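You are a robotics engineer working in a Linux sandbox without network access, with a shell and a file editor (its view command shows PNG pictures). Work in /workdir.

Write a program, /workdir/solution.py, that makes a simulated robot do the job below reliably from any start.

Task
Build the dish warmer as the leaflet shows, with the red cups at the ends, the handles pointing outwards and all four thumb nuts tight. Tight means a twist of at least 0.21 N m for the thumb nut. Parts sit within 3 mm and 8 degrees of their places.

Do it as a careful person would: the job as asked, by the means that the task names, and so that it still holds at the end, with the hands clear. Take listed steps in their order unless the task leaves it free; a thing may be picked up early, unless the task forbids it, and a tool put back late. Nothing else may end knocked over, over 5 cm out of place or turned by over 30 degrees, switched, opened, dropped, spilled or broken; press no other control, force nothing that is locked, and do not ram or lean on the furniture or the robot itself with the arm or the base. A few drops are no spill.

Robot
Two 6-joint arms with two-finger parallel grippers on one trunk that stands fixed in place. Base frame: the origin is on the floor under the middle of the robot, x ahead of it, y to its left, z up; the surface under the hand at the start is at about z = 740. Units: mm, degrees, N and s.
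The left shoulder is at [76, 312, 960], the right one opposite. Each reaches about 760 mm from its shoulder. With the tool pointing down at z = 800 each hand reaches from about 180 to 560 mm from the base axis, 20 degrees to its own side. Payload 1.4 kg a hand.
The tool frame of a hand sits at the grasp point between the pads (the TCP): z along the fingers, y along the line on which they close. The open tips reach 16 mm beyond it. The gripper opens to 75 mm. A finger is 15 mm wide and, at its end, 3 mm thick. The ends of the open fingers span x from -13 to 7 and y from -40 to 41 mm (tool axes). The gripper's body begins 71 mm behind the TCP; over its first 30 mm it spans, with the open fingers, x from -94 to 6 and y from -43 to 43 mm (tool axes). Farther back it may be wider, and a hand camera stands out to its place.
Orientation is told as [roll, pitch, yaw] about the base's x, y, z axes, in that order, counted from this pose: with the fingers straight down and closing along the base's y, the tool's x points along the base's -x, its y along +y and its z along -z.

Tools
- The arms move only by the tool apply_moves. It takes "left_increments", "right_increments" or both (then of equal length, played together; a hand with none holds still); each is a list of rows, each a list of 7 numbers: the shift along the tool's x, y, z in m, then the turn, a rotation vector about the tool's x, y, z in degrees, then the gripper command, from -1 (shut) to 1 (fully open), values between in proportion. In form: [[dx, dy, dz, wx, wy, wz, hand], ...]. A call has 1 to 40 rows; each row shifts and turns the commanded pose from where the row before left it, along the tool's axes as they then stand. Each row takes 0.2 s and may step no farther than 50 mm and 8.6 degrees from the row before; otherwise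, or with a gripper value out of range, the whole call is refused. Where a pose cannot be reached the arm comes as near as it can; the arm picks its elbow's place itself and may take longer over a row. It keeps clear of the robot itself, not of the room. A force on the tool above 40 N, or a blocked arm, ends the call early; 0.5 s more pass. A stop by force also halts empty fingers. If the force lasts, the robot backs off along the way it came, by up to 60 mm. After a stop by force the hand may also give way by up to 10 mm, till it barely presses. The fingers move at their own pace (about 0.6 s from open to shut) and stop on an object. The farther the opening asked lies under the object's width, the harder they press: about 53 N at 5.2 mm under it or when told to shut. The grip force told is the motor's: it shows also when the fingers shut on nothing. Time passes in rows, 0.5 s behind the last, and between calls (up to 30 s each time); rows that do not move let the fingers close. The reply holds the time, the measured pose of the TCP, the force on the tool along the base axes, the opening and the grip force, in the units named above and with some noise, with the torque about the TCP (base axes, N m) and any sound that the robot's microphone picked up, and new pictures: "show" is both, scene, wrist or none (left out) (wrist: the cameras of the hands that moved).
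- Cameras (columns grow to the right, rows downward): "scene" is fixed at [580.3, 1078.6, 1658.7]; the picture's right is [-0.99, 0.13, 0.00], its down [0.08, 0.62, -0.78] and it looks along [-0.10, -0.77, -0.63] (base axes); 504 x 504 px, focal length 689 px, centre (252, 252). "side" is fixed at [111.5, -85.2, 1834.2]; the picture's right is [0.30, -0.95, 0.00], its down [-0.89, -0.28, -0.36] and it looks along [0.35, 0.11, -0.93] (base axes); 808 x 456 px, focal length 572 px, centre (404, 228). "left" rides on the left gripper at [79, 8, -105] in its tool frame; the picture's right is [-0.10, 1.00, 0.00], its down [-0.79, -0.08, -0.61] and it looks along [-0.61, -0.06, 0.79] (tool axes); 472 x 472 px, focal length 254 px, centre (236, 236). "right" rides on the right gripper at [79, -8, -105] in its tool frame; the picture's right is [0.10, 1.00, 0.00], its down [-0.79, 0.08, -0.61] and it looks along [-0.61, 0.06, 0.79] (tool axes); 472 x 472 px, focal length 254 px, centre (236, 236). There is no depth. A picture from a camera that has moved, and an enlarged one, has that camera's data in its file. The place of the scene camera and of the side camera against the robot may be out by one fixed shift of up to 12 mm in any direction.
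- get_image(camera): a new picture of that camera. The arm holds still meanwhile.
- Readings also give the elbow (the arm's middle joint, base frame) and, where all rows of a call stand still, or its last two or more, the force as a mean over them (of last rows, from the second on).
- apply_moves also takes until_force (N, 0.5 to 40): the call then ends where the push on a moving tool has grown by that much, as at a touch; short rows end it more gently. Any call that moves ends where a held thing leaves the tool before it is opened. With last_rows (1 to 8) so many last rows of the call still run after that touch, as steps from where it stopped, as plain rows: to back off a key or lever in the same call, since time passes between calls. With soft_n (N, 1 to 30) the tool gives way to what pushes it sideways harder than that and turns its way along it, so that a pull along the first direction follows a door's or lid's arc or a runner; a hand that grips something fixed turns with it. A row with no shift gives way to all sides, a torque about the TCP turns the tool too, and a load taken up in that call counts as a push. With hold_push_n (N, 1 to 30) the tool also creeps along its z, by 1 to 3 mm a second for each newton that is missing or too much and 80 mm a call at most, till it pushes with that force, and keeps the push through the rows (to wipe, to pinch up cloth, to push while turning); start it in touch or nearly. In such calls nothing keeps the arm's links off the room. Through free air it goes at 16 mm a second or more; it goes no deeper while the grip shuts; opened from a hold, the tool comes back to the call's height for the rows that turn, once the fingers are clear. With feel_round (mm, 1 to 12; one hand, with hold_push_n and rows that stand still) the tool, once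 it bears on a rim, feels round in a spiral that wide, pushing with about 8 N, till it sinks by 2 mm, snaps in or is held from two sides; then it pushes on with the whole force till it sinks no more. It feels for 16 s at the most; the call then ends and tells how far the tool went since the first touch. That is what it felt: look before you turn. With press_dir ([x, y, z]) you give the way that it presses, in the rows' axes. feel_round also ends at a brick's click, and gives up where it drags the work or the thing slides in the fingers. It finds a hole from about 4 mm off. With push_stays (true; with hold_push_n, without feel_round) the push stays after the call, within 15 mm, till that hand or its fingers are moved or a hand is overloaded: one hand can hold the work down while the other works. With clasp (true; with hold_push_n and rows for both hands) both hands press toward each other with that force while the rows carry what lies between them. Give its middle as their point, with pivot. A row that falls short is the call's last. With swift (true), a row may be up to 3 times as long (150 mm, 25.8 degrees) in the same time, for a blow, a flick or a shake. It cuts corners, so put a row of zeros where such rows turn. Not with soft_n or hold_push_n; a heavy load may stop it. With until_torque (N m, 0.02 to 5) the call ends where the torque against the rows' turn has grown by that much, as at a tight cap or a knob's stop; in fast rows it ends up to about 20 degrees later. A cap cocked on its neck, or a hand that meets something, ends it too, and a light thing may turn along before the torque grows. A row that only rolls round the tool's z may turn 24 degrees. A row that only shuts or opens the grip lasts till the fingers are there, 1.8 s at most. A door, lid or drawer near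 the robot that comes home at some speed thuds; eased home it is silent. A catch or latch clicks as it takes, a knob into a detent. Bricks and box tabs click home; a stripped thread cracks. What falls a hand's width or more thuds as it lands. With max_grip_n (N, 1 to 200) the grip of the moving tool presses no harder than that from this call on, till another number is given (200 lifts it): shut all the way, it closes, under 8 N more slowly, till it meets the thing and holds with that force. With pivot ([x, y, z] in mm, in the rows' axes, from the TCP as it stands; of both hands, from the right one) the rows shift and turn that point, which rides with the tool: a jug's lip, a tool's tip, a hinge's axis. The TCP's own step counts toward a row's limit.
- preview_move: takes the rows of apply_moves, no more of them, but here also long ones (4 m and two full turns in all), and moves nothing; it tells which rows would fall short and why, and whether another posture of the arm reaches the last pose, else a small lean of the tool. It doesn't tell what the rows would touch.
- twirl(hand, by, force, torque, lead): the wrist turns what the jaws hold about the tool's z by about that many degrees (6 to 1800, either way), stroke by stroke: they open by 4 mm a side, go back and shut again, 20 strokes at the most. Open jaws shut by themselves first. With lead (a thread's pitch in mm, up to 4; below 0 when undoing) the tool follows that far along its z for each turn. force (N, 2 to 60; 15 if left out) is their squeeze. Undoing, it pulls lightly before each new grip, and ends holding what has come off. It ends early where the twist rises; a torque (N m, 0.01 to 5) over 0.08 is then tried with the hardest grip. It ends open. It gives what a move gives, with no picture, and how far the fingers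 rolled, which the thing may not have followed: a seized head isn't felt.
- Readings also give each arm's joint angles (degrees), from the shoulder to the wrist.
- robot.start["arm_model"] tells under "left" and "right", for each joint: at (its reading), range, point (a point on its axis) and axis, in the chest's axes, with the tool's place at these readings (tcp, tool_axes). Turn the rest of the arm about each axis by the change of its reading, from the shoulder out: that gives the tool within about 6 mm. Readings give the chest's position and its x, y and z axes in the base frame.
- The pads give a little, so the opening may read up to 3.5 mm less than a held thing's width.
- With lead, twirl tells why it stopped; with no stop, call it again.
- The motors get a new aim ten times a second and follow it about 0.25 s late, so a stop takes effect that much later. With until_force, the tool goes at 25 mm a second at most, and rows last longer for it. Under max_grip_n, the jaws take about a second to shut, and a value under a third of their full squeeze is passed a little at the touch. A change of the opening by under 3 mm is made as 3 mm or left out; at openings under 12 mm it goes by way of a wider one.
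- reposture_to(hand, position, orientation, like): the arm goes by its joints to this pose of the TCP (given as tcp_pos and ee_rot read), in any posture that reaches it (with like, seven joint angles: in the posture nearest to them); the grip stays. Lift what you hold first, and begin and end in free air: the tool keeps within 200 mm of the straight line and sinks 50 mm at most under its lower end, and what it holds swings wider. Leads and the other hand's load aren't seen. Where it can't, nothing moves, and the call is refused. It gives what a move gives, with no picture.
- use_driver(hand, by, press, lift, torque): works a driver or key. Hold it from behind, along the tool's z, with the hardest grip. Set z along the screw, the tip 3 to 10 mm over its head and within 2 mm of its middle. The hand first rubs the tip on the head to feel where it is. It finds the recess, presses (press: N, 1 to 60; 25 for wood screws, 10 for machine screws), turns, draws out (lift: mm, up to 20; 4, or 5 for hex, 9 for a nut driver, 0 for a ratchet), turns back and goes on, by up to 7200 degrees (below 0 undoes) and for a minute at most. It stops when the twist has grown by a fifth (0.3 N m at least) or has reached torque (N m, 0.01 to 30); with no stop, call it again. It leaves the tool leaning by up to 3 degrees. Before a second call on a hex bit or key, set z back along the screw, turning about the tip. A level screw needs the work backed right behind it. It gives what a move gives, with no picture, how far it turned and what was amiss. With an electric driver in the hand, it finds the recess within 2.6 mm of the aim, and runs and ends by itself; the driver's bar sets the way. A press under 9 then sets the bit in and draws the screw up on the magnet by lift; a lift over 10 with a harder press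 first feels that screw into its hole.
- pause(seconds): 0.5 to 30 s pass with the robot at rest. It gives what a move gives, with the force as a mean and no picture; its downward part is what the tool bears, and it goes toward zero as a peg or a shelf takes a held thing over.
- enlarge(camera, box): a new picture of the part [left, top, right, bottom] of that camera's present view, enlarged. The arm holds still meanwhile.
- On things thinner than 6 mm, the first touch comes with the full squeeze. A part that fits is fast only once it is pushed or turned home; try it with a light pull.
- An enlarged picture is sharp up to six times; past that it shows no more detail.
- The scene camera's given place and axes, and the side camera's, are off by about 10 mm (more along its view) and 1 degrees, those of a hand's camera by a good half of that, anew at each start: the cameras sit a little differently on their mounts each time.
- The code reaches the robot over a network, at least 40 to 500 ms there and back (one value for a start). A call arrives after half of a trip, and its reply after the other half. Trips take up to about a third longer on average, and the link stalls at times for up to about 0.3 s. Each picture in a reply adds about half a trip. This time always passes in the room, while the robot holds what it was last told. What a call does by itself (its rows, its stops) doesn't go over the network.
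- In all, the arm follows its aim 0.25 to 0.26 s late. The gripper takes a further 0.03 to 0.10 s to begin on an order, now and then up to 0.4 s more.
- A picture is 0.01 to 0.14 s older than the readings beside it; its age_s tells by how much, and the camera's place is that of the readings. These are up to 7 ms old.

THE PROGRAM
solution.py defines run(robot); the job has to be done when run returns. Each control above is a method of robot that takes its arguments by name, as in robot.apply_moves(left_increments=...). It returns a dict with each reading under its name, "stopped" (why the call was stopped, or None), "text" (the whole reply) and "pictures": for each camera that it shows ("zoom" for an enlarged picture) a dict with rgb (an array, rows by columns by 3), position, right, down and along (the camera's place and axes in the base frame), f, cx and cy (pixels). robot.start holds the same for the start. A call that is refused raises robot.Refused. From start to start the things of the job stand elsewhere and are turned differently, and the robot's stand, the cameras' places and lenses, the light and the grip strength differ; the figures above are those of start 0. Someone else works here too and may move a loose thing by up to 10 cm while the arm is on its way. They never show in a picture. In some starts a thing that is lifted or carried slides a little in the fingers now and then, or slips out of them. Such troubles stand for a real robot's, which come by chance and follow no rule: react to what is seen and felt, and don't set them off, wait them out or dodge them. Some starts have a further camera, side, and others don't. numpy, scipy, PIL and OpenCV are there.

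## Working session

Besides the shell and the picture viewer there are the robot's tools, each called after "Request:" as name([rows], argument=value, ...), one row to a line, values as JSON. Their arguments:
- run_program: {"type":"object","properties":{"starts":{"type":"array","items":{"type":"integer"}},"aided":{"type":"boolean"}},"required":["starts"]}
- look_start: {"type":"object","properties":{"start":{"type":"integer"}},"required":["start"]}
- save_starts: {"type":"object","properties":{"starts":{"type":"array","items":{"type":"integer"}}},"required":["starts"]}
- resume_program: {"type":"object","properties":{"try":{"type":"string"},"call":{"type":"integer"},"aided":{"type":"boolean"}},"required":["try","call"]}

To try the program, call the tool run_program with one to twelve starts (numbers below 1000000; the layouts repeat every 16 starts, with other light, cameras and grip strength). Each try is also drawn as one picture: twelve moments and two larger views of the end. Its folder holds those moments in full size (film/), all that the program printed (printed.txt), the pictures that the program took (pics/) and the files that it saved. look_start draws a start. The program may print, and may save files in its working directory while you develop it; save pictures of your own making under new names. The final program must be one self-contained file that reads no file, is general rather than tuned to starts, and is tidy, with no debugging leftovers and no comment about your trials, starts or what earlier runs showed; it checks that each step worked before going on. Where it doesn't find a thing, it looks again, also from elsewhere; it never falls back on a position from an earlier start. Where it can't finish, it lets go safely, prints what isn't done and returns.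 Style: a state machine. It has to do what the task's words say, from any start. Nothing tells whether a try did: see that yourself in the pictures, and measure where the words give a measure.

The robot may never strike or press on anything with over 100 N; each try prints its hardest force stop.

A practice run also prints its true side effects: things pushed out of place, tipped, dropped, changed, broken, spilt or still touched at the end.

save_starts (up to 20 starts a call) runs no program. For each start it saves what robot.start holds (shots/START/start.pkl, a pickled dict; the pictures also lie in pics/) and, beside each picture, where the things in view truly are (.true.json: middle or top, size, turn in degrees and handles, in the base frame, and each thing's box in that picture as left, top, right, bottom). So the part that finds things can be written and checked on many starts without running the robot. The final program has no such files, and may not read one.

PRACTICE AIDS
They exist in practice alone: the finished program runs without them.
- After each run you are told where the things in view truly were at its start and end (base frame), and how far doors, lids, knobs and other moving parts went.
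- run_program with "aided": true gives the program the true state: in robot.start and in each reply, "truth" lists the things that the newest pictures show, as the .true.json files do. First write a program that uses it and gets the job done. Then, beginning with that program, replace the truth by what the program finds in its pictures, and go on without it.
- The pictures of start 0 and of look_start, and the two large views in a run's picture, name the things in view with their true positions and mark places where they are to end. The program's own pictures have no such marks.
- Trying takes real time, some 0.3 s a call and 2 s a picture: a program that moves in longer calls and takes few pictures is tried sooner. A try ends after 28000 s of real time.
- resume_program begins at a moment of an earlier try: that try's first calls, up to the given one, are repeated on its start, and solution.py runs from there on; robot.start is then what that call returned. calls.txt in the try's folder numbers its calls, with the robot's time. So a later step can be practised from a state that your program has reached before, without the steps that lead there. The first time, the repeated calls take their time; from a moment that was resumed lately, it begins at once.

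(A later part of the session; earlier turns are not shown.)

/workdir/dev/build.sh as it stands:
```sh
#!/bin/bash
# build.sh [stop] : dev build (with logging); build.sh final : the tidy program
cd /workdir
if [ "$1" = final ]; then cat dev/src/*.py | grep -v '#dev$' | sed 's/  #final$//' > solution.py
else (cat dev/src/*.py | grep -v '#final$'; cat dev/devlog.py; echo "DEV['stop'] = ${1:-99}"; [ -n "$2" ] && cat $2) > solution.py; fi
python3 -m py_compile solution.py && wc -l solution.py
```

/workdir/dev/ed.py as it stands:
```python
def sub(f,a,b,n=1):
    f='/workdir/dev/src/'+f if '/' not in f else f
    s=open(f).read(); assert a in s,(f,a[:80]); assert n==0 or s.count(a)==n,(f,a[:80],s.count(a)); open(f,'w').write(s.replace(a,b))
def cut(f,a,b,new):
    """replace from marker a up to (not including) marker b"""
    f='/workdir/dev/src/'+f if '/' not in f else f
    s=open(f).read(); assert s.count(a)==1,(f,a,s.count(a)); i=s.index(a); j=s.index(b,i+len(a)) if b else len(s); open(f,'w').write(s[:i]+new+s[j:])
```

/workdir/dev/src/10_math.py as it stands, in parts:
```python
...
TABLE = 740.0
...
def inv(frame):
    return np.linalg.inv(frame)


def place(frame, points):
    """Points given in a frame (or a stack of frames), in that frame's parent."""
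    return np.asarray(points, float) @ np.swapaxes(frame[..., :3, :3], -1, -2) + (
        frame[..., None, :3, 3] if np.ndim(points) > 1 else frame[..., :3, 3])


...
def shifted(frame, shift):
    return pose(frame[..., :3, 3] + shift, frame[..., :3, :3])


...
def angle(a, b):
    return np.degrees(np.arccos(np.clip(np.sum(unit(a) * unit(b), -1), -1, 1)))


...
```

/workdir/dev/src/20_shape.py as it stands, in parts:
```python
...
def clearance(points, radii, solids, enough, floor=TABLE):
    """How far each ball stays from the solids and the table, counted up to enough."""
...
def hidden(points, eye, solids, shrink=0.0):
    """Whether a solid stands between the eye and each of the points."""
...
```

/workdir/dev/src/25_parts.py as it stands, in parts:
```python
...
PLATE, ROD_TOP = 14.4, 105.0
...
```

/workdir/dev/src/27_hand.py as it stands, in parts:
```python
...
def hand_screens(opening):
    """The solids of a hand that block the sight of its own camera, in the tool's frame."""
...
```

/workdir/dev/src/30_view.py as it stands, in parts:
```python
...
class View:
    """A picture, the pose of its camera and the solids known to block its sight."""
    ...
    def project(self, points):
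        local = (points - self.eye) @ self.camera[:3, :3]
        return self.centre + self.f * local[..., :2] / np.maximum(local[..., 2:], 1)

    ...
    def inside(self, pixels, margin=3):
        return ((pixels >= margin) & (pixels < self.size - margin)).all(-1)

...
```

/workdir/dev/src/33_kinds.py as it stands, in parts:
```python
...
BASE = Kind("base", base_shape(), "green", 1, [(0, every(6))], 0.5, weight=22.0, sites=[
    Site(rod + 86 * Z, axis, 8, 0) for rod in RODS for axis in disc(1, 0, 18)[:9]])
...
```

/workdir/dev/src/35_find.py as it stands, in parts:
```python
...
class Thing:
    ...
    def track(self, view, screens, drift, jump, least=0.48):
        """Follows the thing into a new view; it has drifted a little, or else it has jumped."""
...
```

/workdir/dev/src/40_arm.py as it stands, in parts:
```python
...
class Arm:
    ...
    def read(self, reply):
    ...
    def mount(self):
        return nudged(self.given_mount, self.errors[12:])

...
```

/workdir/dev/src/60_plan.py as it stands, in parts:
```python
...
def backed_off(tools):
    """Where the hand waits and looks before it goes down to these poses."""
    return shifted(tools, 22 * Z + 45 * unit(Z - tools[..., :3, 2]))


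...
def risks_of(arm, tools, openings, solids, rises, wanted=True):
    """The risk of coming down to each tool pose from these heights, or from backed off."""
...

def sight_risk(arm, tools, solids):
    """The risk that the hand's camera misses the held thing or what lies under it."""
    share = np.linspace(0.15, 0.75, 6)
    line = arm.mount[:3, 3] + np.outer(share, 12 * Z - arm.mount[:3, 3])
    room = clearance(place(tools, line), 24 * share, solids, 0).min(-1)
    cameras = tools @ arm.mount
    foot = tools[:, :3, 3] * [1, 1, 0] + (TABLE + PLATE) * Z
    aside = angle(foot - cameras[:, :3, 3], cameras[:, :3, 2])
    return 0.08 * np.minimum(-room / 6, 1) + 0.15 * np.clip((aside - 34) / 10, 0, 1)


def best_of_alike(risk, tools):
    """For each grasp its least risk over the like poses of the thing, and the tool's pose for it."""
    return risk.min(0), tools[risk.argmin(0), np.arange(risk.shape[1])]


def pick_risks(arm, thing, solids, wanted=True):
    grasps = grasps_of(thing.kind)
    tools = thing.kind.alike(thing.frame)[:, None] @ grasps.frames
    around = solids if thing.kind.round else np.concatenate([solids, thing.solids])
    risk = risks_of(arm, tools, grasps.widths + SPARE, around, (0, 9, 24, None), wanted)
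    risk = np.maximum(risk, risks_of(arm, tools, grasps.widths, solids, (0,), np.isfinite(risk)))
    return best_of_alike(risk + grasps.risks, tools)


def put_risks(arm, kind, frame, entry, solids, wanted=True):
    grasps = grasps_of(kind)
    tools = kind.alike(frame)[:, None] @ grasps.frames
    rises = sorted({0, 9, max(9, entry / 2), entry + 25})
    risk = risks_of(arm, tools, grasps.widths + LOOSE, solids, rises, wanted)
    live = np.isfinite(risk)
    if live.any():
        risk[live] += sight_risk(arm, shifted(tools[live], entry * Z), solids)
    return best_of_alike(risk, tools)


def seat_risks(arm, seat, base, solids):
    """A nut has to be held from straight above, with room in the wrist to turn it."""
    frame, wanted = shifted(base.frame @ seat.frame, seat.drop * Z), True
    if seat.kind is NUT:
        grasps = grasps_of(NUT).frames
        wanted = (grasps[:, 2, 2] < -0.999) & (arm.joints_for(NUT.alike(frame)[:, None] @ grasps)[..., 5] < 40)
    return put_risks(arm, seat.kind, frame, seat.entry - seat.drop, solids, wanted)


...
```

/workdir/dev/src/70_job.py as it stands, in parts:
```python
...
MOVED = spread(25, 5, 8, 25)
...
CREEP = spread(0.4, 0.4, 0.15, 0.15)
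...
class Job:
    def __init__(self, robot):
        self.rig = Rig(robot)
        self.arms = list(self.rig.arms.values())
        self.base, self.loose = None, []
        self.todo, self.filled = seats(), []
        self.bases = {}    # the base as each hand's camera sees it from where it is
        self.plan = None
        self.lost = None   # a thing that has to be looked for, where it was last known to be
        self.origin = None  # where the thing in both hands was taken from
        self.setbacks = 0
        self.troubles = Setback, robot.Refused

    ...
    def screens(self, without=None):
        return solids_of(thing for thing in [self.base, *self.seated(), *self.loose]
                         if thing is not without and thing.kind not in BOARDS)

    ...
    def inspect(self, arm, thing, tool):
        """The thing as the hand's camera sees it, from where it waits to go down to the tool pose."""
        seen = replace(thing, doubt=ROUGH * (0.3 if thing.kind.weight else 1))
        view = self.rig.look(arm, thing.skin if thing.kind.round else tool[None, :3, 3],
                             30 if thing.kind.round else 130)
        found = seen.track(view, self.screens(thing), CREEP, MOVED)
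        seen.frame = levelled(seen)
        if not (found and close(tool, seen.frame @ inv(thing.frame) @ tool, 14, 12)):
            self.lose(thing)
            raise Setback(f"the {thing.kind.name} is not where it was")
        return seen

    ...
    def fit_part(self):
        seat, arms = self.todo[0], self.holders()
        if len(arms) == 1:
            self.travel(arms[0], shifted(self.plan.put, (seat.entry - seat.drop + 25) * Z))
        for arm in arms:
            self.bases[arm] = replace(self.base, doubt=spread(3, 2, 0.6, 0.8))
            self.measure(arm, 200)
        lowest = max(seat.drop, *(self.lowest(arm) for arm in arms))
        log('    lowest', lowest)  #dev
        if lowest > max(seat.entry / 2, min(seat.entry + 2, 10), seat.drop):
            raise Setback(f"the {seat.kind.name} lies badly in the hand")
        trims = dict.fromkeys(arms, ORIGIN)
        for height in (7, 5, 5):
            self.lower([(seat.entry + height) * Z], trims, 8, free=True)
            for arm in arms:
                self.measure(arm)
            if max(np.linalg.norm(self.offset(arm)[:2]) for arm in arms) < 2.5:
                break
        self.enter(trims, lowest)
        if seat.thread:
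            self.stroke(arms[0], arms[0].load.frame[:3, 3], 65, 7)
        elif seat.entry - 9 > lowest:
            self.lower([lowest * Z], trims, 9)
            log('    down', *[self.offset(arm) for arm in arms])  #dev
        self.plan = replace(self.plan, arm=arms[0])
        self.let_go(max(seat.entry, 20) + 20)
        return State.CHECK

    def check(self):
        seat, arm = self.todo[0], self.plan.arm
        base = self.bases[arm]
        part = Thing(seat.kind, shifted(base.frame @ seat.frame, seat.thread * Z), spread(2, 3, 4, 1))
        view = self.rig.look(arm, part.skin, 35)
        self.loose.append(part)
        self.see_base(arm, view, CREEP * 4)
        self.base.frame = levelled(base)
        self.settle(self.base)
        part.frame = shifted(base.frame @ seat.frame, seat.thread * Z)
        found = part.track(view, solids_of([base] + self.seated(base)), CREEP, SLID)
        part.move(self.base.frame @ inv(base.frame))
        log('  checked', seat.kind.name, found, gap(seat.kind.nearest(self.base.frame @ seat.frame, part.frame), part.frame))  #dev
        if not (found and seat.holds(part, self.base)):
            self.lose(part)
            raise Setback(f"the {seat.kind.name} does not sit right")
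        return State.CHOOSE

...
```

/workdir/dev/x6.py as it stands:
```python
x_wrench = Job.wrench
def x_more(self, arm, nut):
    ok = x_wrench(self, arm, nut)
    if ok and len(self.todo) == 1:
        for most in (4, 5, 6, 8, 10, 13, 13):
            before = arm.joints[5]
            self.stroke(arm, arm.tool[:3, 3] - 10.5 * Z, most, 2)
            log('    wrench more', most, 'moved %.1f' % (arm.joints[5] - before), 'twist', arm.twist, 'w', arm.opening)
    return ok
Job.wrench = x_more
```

View /tmp/a.png

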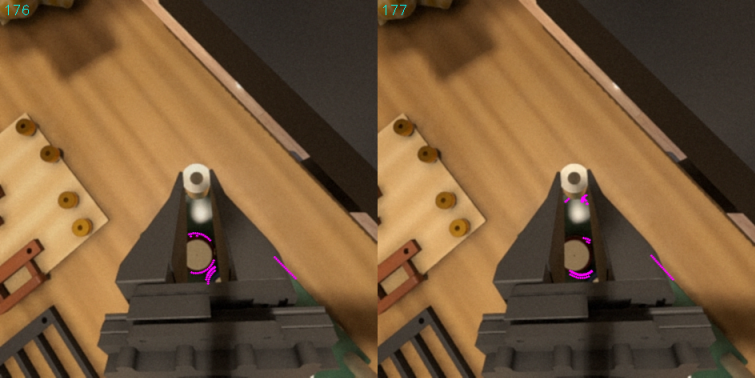

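View /tmp/v.png

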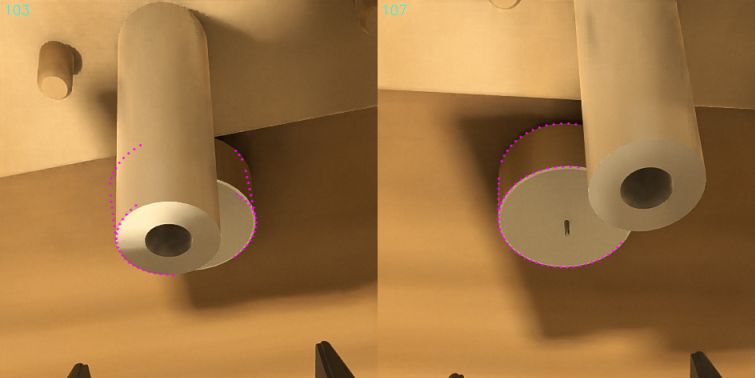

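```bash
cd /workdir && cat dev/src/27_hand.py dev/stat.py; sed -n 1,104p dev/src/10_math.py; python3 dev/stat.py 031_start15 031_start19 $(ls runs | grep -E '^02[6-8]') 2>&1 | tail -40
```

```text
# A finger at some places along the tool's z: how far it reaches to -x, and how thick it is.
FINGER = np.array([(-71.0, -94.0, 15.0), (-47.0, -64.0, 23.0), (-11.6, -30.0, 7.5), (16.0, -6.0, 2.7)])
FINGER_BACK = 6.3


def hand_screens(opening):
    """The solids of a hand that block the sight of its own camera, in the tool's frame."""
    pieces = [corners((-100, -55, -200), (8, 55, -64))]
    for s, k in itertools.product((-1, 1), range(3)):
        pieces.append([(x, s * (opening / 2 + y), z + 0.8) for z, far, thick in FINGER[k:k + 2]
                       for x, y in ((FINGER_BACK + 0.8, -0.8), (FINGER_BACK + 0.8, thick + 0.8),
                                    (far - 0.8, -0.8), (far - 0.8, 3))])
    return np.array([hull(piece) for piece in pieces])


@lru_cache(maxsize=None)
def hand_balls():
    """Balls that make up the shut hand, its camera and its wrist: [x, y, z, radius, finger]."""
    balls = [(79, 0, -105, 26, 0), (40, 0, -122, 16, 0), (-44, 0, -125, 48, 0), (-44, 0, -170, 66, 0)]
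    balls += [(x, y, -85, 14, 0) for x in np.linspace(-83, -5, 5) for y in np.linspace(-34, 34, 4)]
    balls += [(-83, y, -60, 13, 0) for y in (-25, 0, 25)]
    for z in (14.6, 11, 7, 2, -4, -11, -19, -28, -38, -49, -61):
        far, thick = (np.interp(z, FINGER[:, 0], FINGER[:, k]) for k in (1, 2))
        radius = thick / 2
        count = int((FINGER_BACK - far) / max(5, 1.5 * radius)) + 1
        balls += [(x, s * radius, z, radius, s) for s in (-1, 1)
                  for x in np.linspace(far + radius, FINGER_BACK - radius, count)]
    return np.array(balls)


def hand_clearance(tools, opening, solids, enough):
    """How far the hand stays from everything at each of its poses."""
    balls = hand_balls()
    apart = np.reshape(opening, (-1, 1)) / 2 * tools[:, :3, 1]
    points = place(tools, balls[:, :3]) + balls[:, 4:] * apart[:, None]
    return clearance(points, balls[:, 3], solids, enough).min(-1)
import sys,re,glob,collections,numpy as np
D=collections.defaultdict(list)
for r in sys.argv[1:]:
  for f in glob.glob('/workdir/runs/%s*/log.txt'%r):
    st=seat=''
    for l in open(f):
        if l.startswith('=='): st=l.split()[1]
        m=re.match(r'  plan (.*?) (left|right)',l)
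        if m: seat=m[1]
        if l.startswith('  grid risk'): seat='grid'
        m=re.match(r'    track (.*) sup (\S+) seen (\S+) \[(.*)\]',l)
        if m: g=np.array(m[4].split(),float); D[m[1]+' '+st+(' '+seat if m[1]=='base' else '')].append((float(m[2]),float(m[3]),np.linalg.norm(g[:3])))
for k in sorted(D):
    a=np.array(D[k]); print('%-26s n%4d sup'%(k,len(a)),np.percentile(a[:,0],[0,10,50]).round(2),'seen',np.percentile(a[:,1],[0,10,50]).round(2),'step',np.percentile(a[:,2],[50,90,100]).round(1))
"""Builds the dish warmer of the leaflet with two arms.

Units are mm and degrees, and a pose is a 4 x 4 matrix in the robot's base frame. The file goes
from geometry over vision, arm control and planning to the job itself, which is a state machine.
"""
import itertools
from contextlib import suppress
from copy import copy
from dataclasses import dataclass, replace
from enum import Enum, auto
from functools import cached_property, lru_cache

import cv2
import numpy as np
from scipy.optimize import least_squares
from scipy.spatial import ConvexHull
from scipy.spatial.transform import Rotation

# ---------------------------------------------------------------- poses

X, Y, Z = np.eye(3)
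RAD = np.pi / 180
TABLE = 740.0
HANDS = ("left", "right")
DOWN = np.diag([-1.0, 1.0, -1.0])


def unit(v):
    return v / np.maximum(np.linalg.norm(v, axis=-1, keepdims=True), 1e-9)


def rot(vector):
    """Rotation matrices of rotation vectors."""
    matrices = Rotation.from_rotvec(np.reshape(vector, (-1, 3)) * RAD).as_matrix()
    return matrices.reshape(np.shape(vector) + (3,))


def rotvec(matrix):
    return Rotation.from_matrix(matrix).as_rotvec() / RAD


def pose(position=(0, 0, 0), rotation=np.eye(3)):
    """One pose, or a stack of them."""
    position, rotation = np.asarray(position, float), np.asarray(rotation, float)
    out = np.zeros(np.broadcast_shapes(position.shape[:-1], rotation.shape[:-2]) + (4, 4))
    out[..., :3, :3], out[..., :3, 3], out[..., 3, 3] = rotation, position, 1
    return out


def spin(angle, axis=Z):
    return pose(rotation=rot(np.multiply.outer(angle, axis)))


def inv(frame):
    return np.linalg.inv(frame)


def place(frame, points):
    """Points given in a frame (or a stack of frames), in that frame's parent."""
    return np.asarray(points, float) @ np.swapaxes(frame[..., :3, :3], -1, -2) + (
        frame[..., None, :3, 3] if np.ndim(points) > 1 else frame[..., :3, 3])


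def nudged(frame, step):
    """The frame shifted by step[:3] and turned about its own origin by step[3:]."""
    return pose(frame[:3, 3] + step[..., :3], rot(step[..., 3:]) @ frame[:3, :3])


def shifted(frame, shift):
    return pose(frame[..., :3, 3] + shift, frame[..., :3, :3])


def gap(frame, other):
    """The step that nudges the frame onto the other one."""
    turn = rotvec(other[..., :3, :3] @ np.swapaxes(frame[..., :3, :3], -1, -2))
    return np.concatenate([other[..., :3, 3] - frame[..., :3, 3], turn], -1)


def close(frame, other, distance, degrees):
    step = gap(frame, other)
    return np.linalg.norm(step[:3]) < distance and np.linalg.norm(step[3:]) < degrees


def angle(a, b):
    return np.degrees(np.arccos(np.clip(np.sum(unit(a) * unit(b), -1), -1, 1)))


def swing(a, b):
    """The shortest rotation vector that turns direction a onto direction b."""
    return unit(np.cross(a, b)) * angle(a, b)


def heading(frame):
    return np.degrees(np.arctan2(frame[1, 0], frame[0, 0]))


def wrap(degrees):
    return (degrees + 180) % 360 - 180


def spread(across, up, tilt, turn):
    """Covariance of a pose from its standard deviations."""
    return np.diag(np.square([across, across, up, tilt, tilt, turn], dtype=float))

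base CHECK blue cup        n   4 sup [0.63 0.63 0.64] seen [0.22 0.22 0.24] step [1.3 1.6 1.8]
base CHECK pillar          n   8 sup [0.71 0.76 0.82] seen [0.04 0.05 0.08] step [1.1 2.1 2.3]
base CHECK red cup         n   4 sup [0.63 0.64 0.66] seen [0.17 0.18 0.2 ] step [1.4 1.6 1.6]
base CHECK snuffer         n   2 sup [0.64 0.65 0.69] seen [0.09 0.1  0.12] step [1.5 2.1 2.2]
base CHECK tea light       n   8 sup [0.57 0.59 0.62] seen [0.16 0.17 0.18] step [1.9 2.2 2.4]
base FIT blue cup          n  12 sup [0.58 0.6  0.63] seen [0.12 0.13 0.16] step [0.9 2.2 2.3]
base FIT grid              n  20 sup [0.73 0.81 0.86] seen [0.12 0.19 0.24] step [1.  2.7 3.7]
base FIT pillar            n  40 sup [0.41 0.77 0.82] seen [0.06 0.1  0.13] step [ 1.1  3.7 12.4]
base FIT red cup           n  14 sup [0.6  0.62 0.68] seen [0.11 0.12 0.16] step [1.  3.  3.3]
base FIT snuffer           n   7 sup [0.66 0.69 0.73] seen [0.06 0.07 0.1 ] step [0.7 2.9 3.4]
base FIT tea light         n  34 sup [0.59 0.6  0.68] seen [0.13 0.15 0.17] step [1.1 2.  2.7]
base FIT thumb nut         n  47 sup [0.37 0.72 0.76] seen [0.17 0.21 0.39] step [ 1.7 23.5 39.7]
base SHIFT                 n  21 sup [0.7  0.71 0.78] seen [0.3  0.36 0.58] step [2.2 3.7 4.3]
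base SHIFT thumb nut       n   9 sup [0.67 0.69 0.71] seen [0.39 0.47 0.54] step [3.  5.5 5.7]
base TIGHTEN thumb nut     n  32 sup [0.24 0.44 0.79] seen [0.04 0.13 0.18] step [ 1.1 10.1 47.4]
blue cup CHECK             n   4 sup [0.83 0.84 0.9 ] seen [1. 1. 1.] step [0.7 1.  1. ]
blue cup FIT               n  12 sup [0.77 0.78 0.84] seen [0.75 0.82 0.88] step [0.4 0.8 0.9]
blue cup PICK              n   8 sup [0.69 0.72 0.78] seen [0.85 0.86 0.97] step [1.9 6.2 9.4]
grid FIT                   n  20 sup [0.79 0.79 0.87] seen [0.3  0.3  0.38] step [0.3 1.4 1.5]
grid LIFT_GRID             n  11 sup [0.8  0.82 0.9 ] seen [0.28 0.29 0.45] step [2.2 3.8 4.1]
pillar CHECK               n   8 sup [0.7  0.76 0.86] seen [0.51 0.79 0.92] step [1.  2.6 3.8]
pillar FIT                 n  39 sup [0.67 0.78 0.82] seen [0.53 0.61 0.65] step [0.3 0.7 2.7]
pillar PICK                n  18 sup [0.66 0.68 0.82] seen [0.59 0.61 0.85] step [2.6 5.4 5.7]
pillar SET_DOWN            n   1 sup [0.81 0.81 0.81] seen [0.55 0.55 0.55] step [0.4 0.4 0.4]
red cup CHECK              n   4 sup [0.78 0.8  0.84] seen [1. 1. 1.] step [0.8 1.1 1.2]
red cup FIT                n  14 sup [0.68 0.71 0.78] seen [0.74 0.8  0.87] step [0.3 3.9 7.6]
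red cup PICK               n   8 sup [0.69 0.69 0.77] seen [0.84 0.86 0.96] step [0.9 6.9 7.2]
snuffer CHECK              n   2 sup [0.85 0.85 0.86] seen [1. 1. 1.] step [2.1 2.8 3. ]
snuffer FIT                n   7 sup [0.82 0.83 0.88] seen [0.49 0.63 0.72] step [0.2 0.7 0.7]
snuffer PICK               n   4 sup [0.87 0.87 0.88] seen [0.72 0.75 0.92] step [2.3 3.3 3.4]
tea light CHECK            n   8 sup [0.9  0.91 0.95] seen [0.67 0.68 0.73] step [1.5 2.2 2.5]
tea light FIT              n  34 sup [0.75 0.8  0.87] seen [0.44 0.47 0.72] step [0.5 1.1 3.2]
tea light PICK             n  18 sup [0.57 0.66 0.84] seen [0.63 0.65 0.76] step [ 3.9  8.3 14.5]
thumb nut FIT              n  47 sup [0.69 0.75 0.8 ] seen [0.76 0.77 0.8 ] step [0.3 0.8 2.4]
thumb nut PICK             n  51 sup [0.24 0.64 0.73] seen [0.54 0.79 1.  ] step [ 2.  11.7 53.6]
thumb nut SET_DOWN         n  16 sup [0.67 0.68 0.72] seen [0.77 0.8  0.82] step [1.1 3.5 4.3]
thumb nut TIGHTEN          n  34 sup [0.   0.73 0.81] seen [0.   0.78 0.8 ] step [0.3 0.9 1.2]
```

```bash
cd /workdir && cat dev/src/20_shape.py dev/src/25_parts.py dev/src/45_calib.py
```

```text
# ---------------------------------------------------------------- shapes

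PLANES = 14
NOTHING = np.zeros((0, PLANES, 4))


def hull(points):
    """The convex solid round the points, as rows [n, d] with n.x + d <= 0 inside."""
    planes = np.unique(ConvexHull(points).equations.round(5) + 0.0, axis=0)
    return np.resize(planes, (PLANES, 4))


def corners(low, high):
    return np.array(list(itertools.product(*zip(low, high))), float)


def disc(radius, z, count=12):
    turn = np.arange(count) * 2 * np.pi / count
    return np.c_[radius * np.cos(turn), radius * np.sin(turn), np.full(count, z)]


def clearance(points, radii, solids, enough, floor=TABLE):
    """How far each ball stays from the solids and the table, counted up to enough."""
    radii = np.broadcast_to(radii, points.shape[:-1])
    out = np.minimum(points[..., 2] - radii - floor, enough).ravel()
    balls = np.c_[points.reshape(-1, 3), radii.ravel()].astype(np.float32)
    box = np.c_[corners(balls[:, :3].min(0), balls[:, :3].max(0)), np.ones(8)]
    apart = (solids @ box.T > enough + radii.max()).all(2).any(1)
    for solid in solids[~apart].astype(np.float32):
        near, close, far = np.arange(len(balls)), balls, -np.inf
        for plane in solid[np.argsort(-solid[:, :3] @ balls[0, :3] - solid[:, 3])]:
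            far = np.maximum(far, close @ np.append(plane[:3], np.float32(-1)) + plane[3])
            keep = far < enough
            near, close, far = near[keep], close[keep], far[keep]
            if not len(near):
                break
        out[near] = np.minimum(out[near], far)
    return out.reshape(radii.shape)


def hidden(points, eye, solids, shrink=0.0):
    """Whether a solid stands between the eye and each of the points."""
    if not len(solids) or not len(points):
        return np.zeros(len(points), bool)
    ends = solids @ np.c_[np.vstack([eye, corners(points.min(0), points.max(0))]), np.ones(9)].T
    planes = solids[~(ends > 0).all(2).any(1)].reshape(-1, 4)
    if not len(planes):
        return np.zeros(len(points), bool)
    at_point = (points @ planes[:, :3].T + planes[:, 3] + shrink).reshape(len(points), -1, PLANES)
    slope = (planes[:, :3] @ eye + planes[:, 3] + shrink).reshape(-1, PLANES) - at_point
    cut = -at_point / np.where(slope == 0, 1e-9, slope)
    enter = np.where(slope < 0, cut, 0).max(-1)
    leave = np.where(slope >= 0, cut, 1).min(-1)
    return ((leave - enter) * np.linalg.norm(eye - points, axis=1)[:, None] > 1.5).any(-1)


class Shape:
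    """A rigid thing: the edges that a camera sees of it and the convex solids that it fills."""

    def __init__(self, pitch, tolerance=0.1):
        self.pitch, self.tolerance = pitch, tolerance
        self.edges = np.zeros((0, 15))    # point, tangent, both faces, bevel, shading, weight
        self.flanks = np.zeros((0, 6))    # point on an upright axis, radius, its slope, weight
        self.solids = NOTHING
        self.skin = np.zeros((0, 3))      # the corners of the solids
        self.core = np.zeros((0, 3))      # points well inside them

    def _stations(self, length):
        count = max(1, round(length / self.pitch))
        return (np.arange(count) + 0.5) / count

    def edge(self, points, tangent, face, other, bevel=0.0, shading=0, weight=1.0):
        """Shading is 1 where the first face looks brighter than the other, -1 where darker."""
        columns = [np.broadcast_to(v, points.shape) for v in (points, tangent, face, other)]
        rest = np.tile([bevel, shading, weight], (len(points), 1))
        self.edges = np.vstack([self.edges, np.hstack(columns + [rest])])

    def line(self, start, end, face, other, **looks):
        start, way = np.array(start, float), np.subtract(end, start)
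        self.edge(start + np.outer(self._stations(np.linalg.norm(way)), way), unit(way),
                  face, other, **looks)

    def circle(self, centre, radius, face, other, **looks):
        """The faces are given by their outward and upward parts."""
        out = disc(1, 0, max(12, len(self._stations(2 * np.pi * radius))))
        self.edge(centre + radius * out, np.cross(Z, out), unit(face[0] * out + face[1] * Z),
                  unit(other[0] * out + other[1] * Z), **looks)

    def flank(self, foot, radius, top, top_radius, weight=1.0):
        """The smooth side of an upright cone or cylinder."""
        height = top - foot[2]
        self.flanks = np.vstack([self.flanks] + [
            [*(foot + s * height * Z), radius + s * (top_radius - radius),
             (top_radius - radius) / height, weight] for s in self._stations(height)])

    def solid(self, points):
        self.solids = np.concatenate([self.solids, hull(points)[None]])
        self.skin = np.vstack([self.skin, points])
        middle = np.mean(points, 0)
        self.core = np.vstack([self.core, middle, middle + 0.7 * (points[::len(points) // 8] - middle)])

    def drum(self, centre, radius, low, high, top_radius=None):
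        self.solid(np.vstack([disc(radius, low), disc(top_radius or radius, high)]) + centre)

    def bar(self, low, high, bevel, along=(0, 1, 2), **looks):
        """A box, with its edges along the given axes."""
        self.solid(corners(low, high))
        for axis in along:
            b, c = (axis + 1) % 3, (axis + 2) % 3
            for sb, sc in itertools.product((-1, 1), repeat=2):
                start = np.array(low, float)
                start[b], start[c] = (high if sb > 0 else low)[b], (high if sc > 0 else low)[c]
                end = start.copy()
                start[axis], end[axis] = low[axis] + bevel, high[axis] - bevel
                self.line(start, end, sb * np.eye(3)[b], sc * np.eye(3)[c], bevel=bevel, **looks)

    def carrying(self, things):
        """This shape, in sight of which the things stand upright where their frames say."""
        shape = copy(self)
        for thing in things:
            edges, flanks = thing.kind.shape.edges.copy(), thing.kind.shape.flanks.copy()
            edges[:, :12] = edges[:, :12] @ np.kron(np.eye(4), thing.frame[:3, :3].T)
            edges[:, :3] += thing.frame[:3, 3]
            flanks[:, :3] += thing.frame[:3, 3]
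            shape.edges, shape.flanks = np.vstack([shape.edges, edges]), np.vstack([shape.flanks, flanks])
            shape.solids = np.concatenate([shape.solids, thing.solids])
        return shape

    @cached_property
    def patches(self):
        """Points on the surface, a little way in from its edges, and their normals."""
        point, a, b = self.edges[:, :3], self.edges[:, 6:9], self.edges[:, 9:12]
        inset, cosine = 1.6 + self.edges[:, 12:13], np.sum(a * b, 1, keepdims=True)
        crease = cosine[:, 0] < 0.9
        out = disc(1, 0)
        flank = self.flanks[:, None, :3] + self.flanks[:, None, 3:4] * out
        return (np.vstack([(point + inset * unit(cosine * a - b))[crease],
                           (point + inset * unit(cosine * b - a))[crease], *flank]),
                np.vstack([a[crease], b[crease], np.tile(out, (len(flank), 1))]))

    def solids_at(self, frame):
        return self.solids @ inv(frame)

    def outline(self, frame, eye):
        """Points, tangents, brighter sides and weights (0 if turned away) of all the edges."""
        eye = place(inv(frame), eye)
        point, tangent, a, b = (self.edges[:, k:k + 3] for k in range(0, 12, 3))
        bevel, shading, weight = self.edges[:, 12:13], self.edges[:, 13:14], self.edges[:, 14]
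        core = point - bevel * (a + b)
        sight = unit(eye - core)
        fa, fb = np.sum(a * sight, 1), np.sum(b * sight, 1)
        crease = (fa > 0) & (fb > 0)
        normal = unit(np.where(crease[:, None], a + b, abs(fb)[:, None] * a + abs(fa)[:, None] * b))
        point = core + bevel * normal
        side = np.cross(tangent, sight)
        first = np.where(fa > 0, np.sum(side * (np.sum(a * b, 1)[:, None] * a - b), 1),
                         np.sum(side * b, 1))
        bright = shading * np.sign(first)[:, None] * side
        weight = weight * (np.maximum(fa, fb) > 0.12) * np.where(
            crease, (np.minimum(fa, fb) > 0.06) / (1 + bevel[:, 0] ** 2), 1)

        centre, radius, slope = self.flanks[:, :3], self.flanks[:, 3], self.flanks[:, 4]
        away = eye - centre
        cosine = (radius + slope * away[:, 2]) / np.maximum(np.hypot(away[:, 0], away[:, 1]), 1e-6)
        turn = np.arctan2(away[:, 1], away[:, 0]) + np.outer([1, -1], np.arccos(cosine.clip(-1, 1)))
        out = np.stack([np.cos(turn), np.sin(turn), 0 * turn], -1)
        point = np.vstack([point, *(centre + radius[:, None] * out)])
        tangent = np.vstack([tangent, *unit(slope[:, None] * out + Z)])
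        bright = np.vstack([bright, *(0 * out)])
        weight = np.r_[weight, np.tile(self.flanks[:, 5] * (abs(cosine) < 0.95), 2)]
        rotation = frame[:3, :3].T
        return place(frame, point), tangent @ rotation, bright @ rotation, weight


# ---------------------------------------------------------------- the parts

ORIGIN = np.zeros(3)
UP, UNDER, OUT, IN = (0, 1), (0, -1), (1, 0), (-1, 0)
PLATE, ROD_TOP = 14.4, 105.0
RODS = np.array([[x, y, 0.0] for x in (-145, 145) for y in (45, -45)])
RINGS = np.array([[x, 12, 0.0] for x in (-90, -30, 30, 90)])
PEG = np.array([0, -44, 0.0])


def base_shape():
    """The origin lies on the table under the plate's middle, and x runs along the plate."""
    shape = Shape(3.0, 0.25)
    shape.solid(corners((-165, -65, 0), (165, 65, PLATE)))
    for s in (-1, 1):
        shape.line((-162, 65 * s, PLATE), (162, 65 * s, PLATE), Z, s * Y, bevel=3.0)
        shape.line((165 * s, -62, PLATE), (165 * s, 62, PLATE), Z, s * X, bevel=3.0)
    for ring, (radius, wall) in itertools.product(RINGS, ((24.2, IN), (27.7, OUT))):
        shape.circle(ring + (PLATE + 4) * Z, radius, UP, wall, shading=1)
        shape.circle(ring + PLATE * Z, radius, UNDER, wall, shading=1, weight=0.6)
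    for rod in RODS:
        shape.flank(rod + (PLATE + 2) * Z, 3.95, ROD_TOP - 3, 3.95, weight=0.7)
        shape.circle(rod + ROD_TOP * Z, 3.0, UP, (1, 1), weight=0.5)
        shape.drum(rod, 4.1, PLATE, ROD_TOP)
    shape.flank(PEG + PLATE * Z, 3.95, PLATE + 13, 3.95)
    shape.drum(PEG, 4.1, PLATE, PLATE + 14)
    return shape


def round_shape(radius, height, holes=(0.0, 0.0)):
    """A drum about its middle, with holes in its top and bottom."""
    shape = Shape(2.0)
    for hole, z, face in zip(holes, (height / 2, -height / 2), (UP, UNDER)):
        shape.circle(z * Z, radius, face, OUT)
        if hole:
            shape.circle(z * Z, hole, face, face)
    shape.flank(-height / 2 * Z, radius, height / 2, radius)
    shape.drum(ORIGIN, radius, -height / 2, height / 2)
    return shape


def nut_shape():
    """A fluted disc on a boss; the origin lies at half its height."""
    shape = Shape(1.5)
    shape.circle(7 * Z, 13.3, UP, OUT)
    shape.circle(7 * Z, 4.1, UP, UP, weight=2)
    shape.circle(-2.1 * Z, 13.3, UNDER, OUT, weight=0.7)
    shape.circle(-7 * Z, 7.9, UNDER, OUT)
    shape.circle(-7 * Z, 4.1, UNDER, UNDER)
    shape.flank(-1 * Z, 13.8, 6, 13.8, weight=0.5)
    shape.drum(ORIGIN, 13.8, -2.1, 7)
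    shape.drum(ORIGIN, 7.9, -7, -2.1)
    return shape


def snuffer_shape():
    """The origin lies where the straight foot goes over into the cone."""
    shape = Shape(1.5)
    shape.circle(-12 * Z, 12.0, UNDER, OUT)
    shape.circle(-12 * Z, 4.5, UNDER, UNDER)
    profile = [(-12, 12.0), (0, 12.0), (18, 4.0), (23, 5.5)]
    for (low, radius), (high, top_radius) in zip(profile, profile[1:]):
        shape.flank(low * Z, radius, high, top_radius)
    shape.circle(23 * Z, 5.5, (0.4, 1), (1, -0.3))
    shape.drum(ORIGIN, 12.0, -12, 0)
    shape.drum(ORIGIN, 12.0, 0, 25, 4.0)
    return shape


def grid_shape():
    """Its ends count for more than its long bars, which look the same all along."""
    shape = Shape(1.5)
    for rod, s in itertools.product(RODS, (-1, 1)):
        shape.circle(rod + 6 * s * Z, 4.75, (0, s), (0, s))
    shape.pitch = 3.0
    for x in (-145, 145):
        shape.bar((x - 11, -60, -6), (x + 11, 60, 6), 0.0)
    shape.pitch = 12.0
    for y in (-56, -19, 19, 56):
        shape.bar((-134, y - 4, -6), (134, y + 4, 6), 0.6, along=[0])
    return shape


def handle_shape():
    """The origin lies in the middle of the bar with the holes, and x points to the grip."""
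    shape = Shape(3.0)
    shape.bar((-11, -60, -5), (11, 60, 5), 0.0)
    shape.bar((36.5, -40, -5), (52, 40, 11), 3.0)
    for s in (-1, 1):
        shape.bar((11, 32 * s - 5, -5), (36.5, 32 * s + 5, 5), 0.6, along=[0])
        shape.circle(45 * s * Y + 5 * Z, 4.75, UP, UP)
        shape.circle(45 * s * Y - 5 * Z, 4.75, UNDER, UNDER)
    return shape


def board_shape(length, pegs):
    """One of the boards that the parts are laid out on; the origin lies in its top."""
    shape = Shape(5.0)
    shape.solid(corners((-95, -length / 2, -8), (95, length / 2, 0)))
    for s in (-1, 1):
        shape.line((95 * s, -length / 2, 0), (95 * s, length / 2, 0), Z, s * X, shading=1)
        shape.line((-95, s * length / 2, 0), (95, s * length / 2, 0), Z, s * Y, shading=1)
    for peg in np.array(pegs, float):
        shape.flank(peg, 3.5, 10, 3.5, weight=2)
        shape.drum(peg, 4.5, 0, 12)
    return shape


def finger_outline(opening):
    """The dark outline of both fingers as the hand's camera sees it, in the tool's frame."""
    shape = Shape(1.5)
    back = [(6.2, 3.1, 13.4), (6.2, 7.5, -11.6), (6.3, 11.6, -21.6), (6.3, 18.0, -36.5)]
    face = [(-9.0, 0.1, 11.4), (-22.0, 0.4, -2.8), (-30.0, 1.0, -11.8)]
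    tip = [(7.3, 0.6, 14.1), (7.3, 2.5, 14.1)]
    for s in (-1, 1):
        for line, outside, count in ((back, s * Y, 1), (face, -s * Y, 1), (tip, Z, 6)):
            points = (np.array(line) + opening / 2 * Y) * [1, s, 1]
            for start, end in zip(points, points[1:]):
                shape.line(start, end, outside, (X - Z + outside) / 3, shading=1, weight=count)
    return shape


# ---------------------------------------------------------------- calibration

def whitener(fitted, eye, slack):
    """Turns the error of a fitted pose into standard deviations."""
    return np.linalg.inv(np.linalg.cholesky(blur_of(fitted, eye, slack)))


class Calibration:
    """Finds the arms' errors from what each camera sees of its fingers and of the base."""

    EXPECTED = np.array([2.0] * 6 + [3, 3, 3, 0.7, 1.2, 0.7] + [7, 6, 8, 0.5, 0.5, 0.5])

    def __init__(self, arms):
        self.arms = arms
        self.fingers, self.sightings = {arm: [] for arm in arms}, {arm: [] for arm in arms}
        self.places = []    # x, y and heading of the base wherever it has stood

    def add_fingers(self, arm, fitted):
        slack = spread(0.1, 0.1, 0.03, 0.03)
        self.fingers[arm].append((fitted.frame, whitener(fitted, arm.given_mount[:3, 3], slack)))

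    def add_place(self, frame):
        self.places.append([*frame[:2, 3], heading(frame)])

    def add_sighting(self, arm, view, fitted):
        white = whitener(fitted, view.eye, spread(0.4, 0.4, 0.12, 0.12))
        self.sightings[arm].append((arm.joints, view.camera, fitted.frame, white, len(self.places) - 1))

    @staticmethod
    def frames(places):
        places = np.reshape(places, (-1, 3))
        return shifted(spin(places[:, 2]), np.c_[places[:, :2], np.full(len(places), TABLE)])

    def residuals(self, values):
        out = [np.ravel(values[36:] - np.ravel(self.places)) / 100]
        for arm, errors in zip(self.arms, values[:36].reshape(2, 18)):
            out.append(errors / self.EXPECTED)
            tool = arm.given_mount @ inv(nudged(arm.given_mount, errors[12:]))
            out += [white @ gap(frame, tool) for frame, white in self.fingers[arm]]
            if self.sightings[arm]:
                joints, camera, frame, white, index = map(np.array, zip(*self.sightings[arm]))
                base = camera @ inv(arm.camera_at(joints, errors)) @ self.frames(values[36:])[index]
                out.append(np.ravel(white @ gap(frame, base)[..., None]))
        return np.concatenate(out)

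    def solve(self):
        """Corrects the arms and gives the pose of the base where it now stands."""
        start = np.concatenate([arm.errors for arm in self.arms] + self.places)
        values = least_squares(self.residuals, start, max_nfev=4).x
        values = least_squares(self.residuals, values, loss="soft_l1", f_scale=3, max_nfev=4).x
        for arm, errors in zip(self.arms, values[:36].reshape(2, 18)):
            arm.errors = errors
        self.places = values[36:].reshape(-1, 3).tolist()
        return self.frames(self.places)[-1] if self.places else None
```

```bash
cd /workdir && cat dev/ed.py && python3 - <<'E'
exec(open('dev/ed.py').read())
cut('60_plan.py','def sight_risk(','def best_of_alike(','''def screened(eyes, targets, solids):
    """How far the solids get in the way of the sight from each eye to its target, from 0 to 1."""
    share = np.linspace(0.15, 0.8, 7)
    line = eyes[:, None] + share[:, None] * (targets - eyes)[:, None]
    return np.minimum(-clearance(line, 24 * share, solids, 0).min(-1) / 9, 1)


def sight_risk(arm, tools, solids):
    """The risk that the hand's camera misses the held thing or what lies under it."""
    cameras = tools @ arm.mount
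    foot = tools[:, :3, 3] * [1, 1, 0] + (TABLE + PLATE) * Z
    aside = angle(foot - cameras[:, :3, 3], cameras[:, :3, 2])
    return (0.1 * screened(cameras[:, :3, 3], place(tools, 12 * Z), solids)
            + 0.15 * np.clip((aside - 34) / 10, 0, 1))


def blind_risk(arm, tools, opening, marks):
    """The risk that the hand hides too many of the marks from its own camera."""
    view, local = View(arm.picture, arm.mount), place(inv(tools), marks).reshape(-1, 3)
    seen = view.inside(view.project(local), 10) & ~hidden(local, view.eye, hand_screens(opening))
    return np.maximum(0.25 - seen.reshape(len(tools), -1).mean(1), 0)


''')
sub('60_plan.py','''    risk = np.maximum(risk, risks_of(arm, tools, grasps.widths, solids, (0,), np.isfinite(risk)))
''','''    risk = np.maximum(risk, risks_of(arm, tools, grasps.widths, solids, (0,), np.isfinite(risk)))
    live = np.isfinite(risk)
    if live.any():
        eyes = place(backed_off(tools[live]), arm.mount[:3, 3])
        risk[live] += 0.15 * screened(eyes, thing.frame[:3, 3], solids)
''')
sub('60_plan.py','def put_risks(arm, kind, frame, entry, solids, wanted=True):','def put_risks(arm, kind, frame, entry, solids, wanted=True, marks=None):')
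sub('60_plan.py','''        risk[live] += sight_risk(arm, shifted(tools[live], entry * Z), solids)
''','''        hovering = shifted(tools[live], entry * Z)
        risk[live] += sight_risk(arm, hovering, solids)
        if marks is not None:
            risk[live] += blind_risk(arm, hovering, kind.sites[0].width, marks)
''')
sub('60_plan.py','''    return put_risks(arm, seat.kind, frame, seat.entry - seat.drop, solids, wanted)''','''    rim = BASE.shape.edges[:, :3][BASE.shape.edges[:, 12] > 0][::4]
    marks = place(base.frame, rim[np.linalg.norm((rim - seat.frame[:3, 3])[:, :2], axis=1) < 130])
    return put_risks(arm, seat.kind, frame, seat.entry - seat.drop, solids, wanted, marks)''')
sub('70_job.py','''        self.plan = replace(self.plan, arm=arms[0])
''','''        self.fitter = arms[0]
''')
sub('70_job.py','''        seat, arm = self.todo[0], self.plan.arm
        base = self.bases[arm]''','''        seat, arm = self.todo[0], self.fitter
        base = self.bases[arm]''')
sub('70_job.py','''        self.plan = None
        self.lost = None ''','''        self.plan = None
        self.fitter = None  # the arm that has let go of the last part
        self.lost = None ''')
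sub('70_job.py','found = seen.track(view, self.screens(thing), CREEP, MOVED)','found = seen.track(view, self.screens(thing), CREEP, MOVED, least=0.6)')
E
dev/build.sh 99 dev/x6.py; ls runs/031_start19/ | tr '\n' ' '; echo /workdir/runs/031_start19/state0431.pkl > dev/resume.txt; sed -n 425,435p runs/031_start19/calls.txt | cut -c1-200
```

```text
def sub(f,a,b,n=1):
    f='/workdir/dev/src/'+f if '/' not in f else f
    s=open(f).read(); assert a in s,(f,a[:80]); assert n==0 or s.count(a)==n,(f,a[:80],s.count(a)); open(f,'w').write(s.replace(a,b))
def cut(f,a,b,new):
    """replace from marker a up to (not including) marker b"""
    f='/workdir/dev/src/'+f if '/' not in f else f
    s=open(f).read(); assert s.count(a)==1,(f,a,s.count(a)); i=s.index(a); j=s.index(b,i+len(a)) if b else len(s); open(f,'w').write(s[:i]+new+s[j:])
2349 solution.py
calls.txt film film.png log.txt moves.pkl pics printed.txt shots.pkl solution.py state0045.pkl state0083.pkl state0102.pkl state0110.pkl state0122.pkl state0129.pkl state0139.pkl state0146.pkl state0156.pkl state0163.pkl state0173.pkl state0180.pkl state0190.pkl state0198.pkl state0210.pkl state0217.pkl state0227.pkl state0235.pkl state0247.pkl state0251.pkl state0259.pkl state0271.pkl state0279.pkl state0290.pkl state0300.pkl state0313.pkl state0320.pkl state0333.pkl state0341.pkl state0356.pkl state0364.pkl state0377.pkl state0395.pkl state0416.pkl state0421.pkl state0431.pkl text.txt 425 788.6 s enlarge
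426 791.1 s apply_moves
427 792.8 s apply_moves
428 794.4 s apply_moves
429 795.9 s apply_moves
430 797.2 s apply_moves
431 801.4 s apply_moves
432 801.6 s enlarge
433 802.1 s enlarge
434 804.1 s apply_moves
435 804.3 s enlarge
```

Request:
resume_program(try="031_start19", call=431)

```text
start 19: the program ran to its end; ended at 3515 s after 1105 calls; force stops 0; side effects: none; picture: runs/032_start19/film.png
truly, at the start (base frame, mm): warmer base middle [462.0, 48.0, 792.0], turned -106.0 degrees; top grid middle [656.0, 67.0, 746.0], turned -88.0 degrees; candle cup middle [364.0, 343.0, 750.0], turned 104.0 degrees; tea light middle [527.0, 522.0, 756.0], turned -84.0 degrees; candle cup middle [464.0, 490.0, 758.0], turned -90.0 degrees; tea light middle [536.0, 420.0, 756.0], turned -90.0 degrees; candle cup middle [436.0, 285.0, 758.0], turned -88.0 degrees; tea light middle [536.0, 350.0, 756.0], turned -90.0 degrees; candle cup middle [464.0, 350.0, 758.0], turned -90.0 degrees; tea light middle [644.0, 370.0, 748.0], turned 81.0 degrees; china pillar middle [632.0, 532.0, 767.0], turned 92.0 degrees; china pillar middle [602.0, 455.0, 775.0], turned 103.0 degrees; china pillar middle [642.0, 280.0, 767.0], turned 85.0 degrees; china pillar middle [596.0, 374.0, 775.0], turned 115.0 degrees; wooden handle middle [558.0, -186.0, 756.0], turned -90.0 degrees; wooden handle middle [558.0, -279.0, 756.0], turned -90.0 degrees
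truly, at the end (base frame, mm): warmer base middle [338.0, -2.0, 792.0], turned -90.0 degrees; top grid middle [338.0, -1.0, 815.0], turned -90.0 degrees; candle cup middle [351.0, 89.0, 764.0], turned -25.0 degrees; tea light middle [349.0, -32.0, 774.0], turned 46.0 degrees; candle cup middle [350.0, -32.0, 764.0], turned -161.0 degrees; tea light middle [349.0, 29.0, 774.0], turned -149.0 degrees; candle cup middle [350.0, 29.0, 764.0], turned -120.0 degrees; tea light middle [351.0, 90.0, 774.0], turned -111.0 degrees; candle cup middle [349.0, -91.0, 764.0], turned 46.0 degrees; tea light middle [349.0, -92.0, 774.0], turned 99.0 degrees; china pillar middle [292.0, -147.0, 781.0], turned -5.0 degrees; china pillar middle [295.0, 144.0, 781.0], turned -45.0 degrees; china pillar middle [382.0, -147.0, 781.0], turned 41.0 degrees; china pillar middle [384.0, 143.0, 781.0], turned 15.0 degrees; wooden handle middle [339.0, 164.0, 828.0], turned 90.0 degrees; wooden handle middle [336.0, -168.0, 827.0], turned -90.0 degrees
Not done: thumb nut, thumb nut, thumb nut, thumb nut
```

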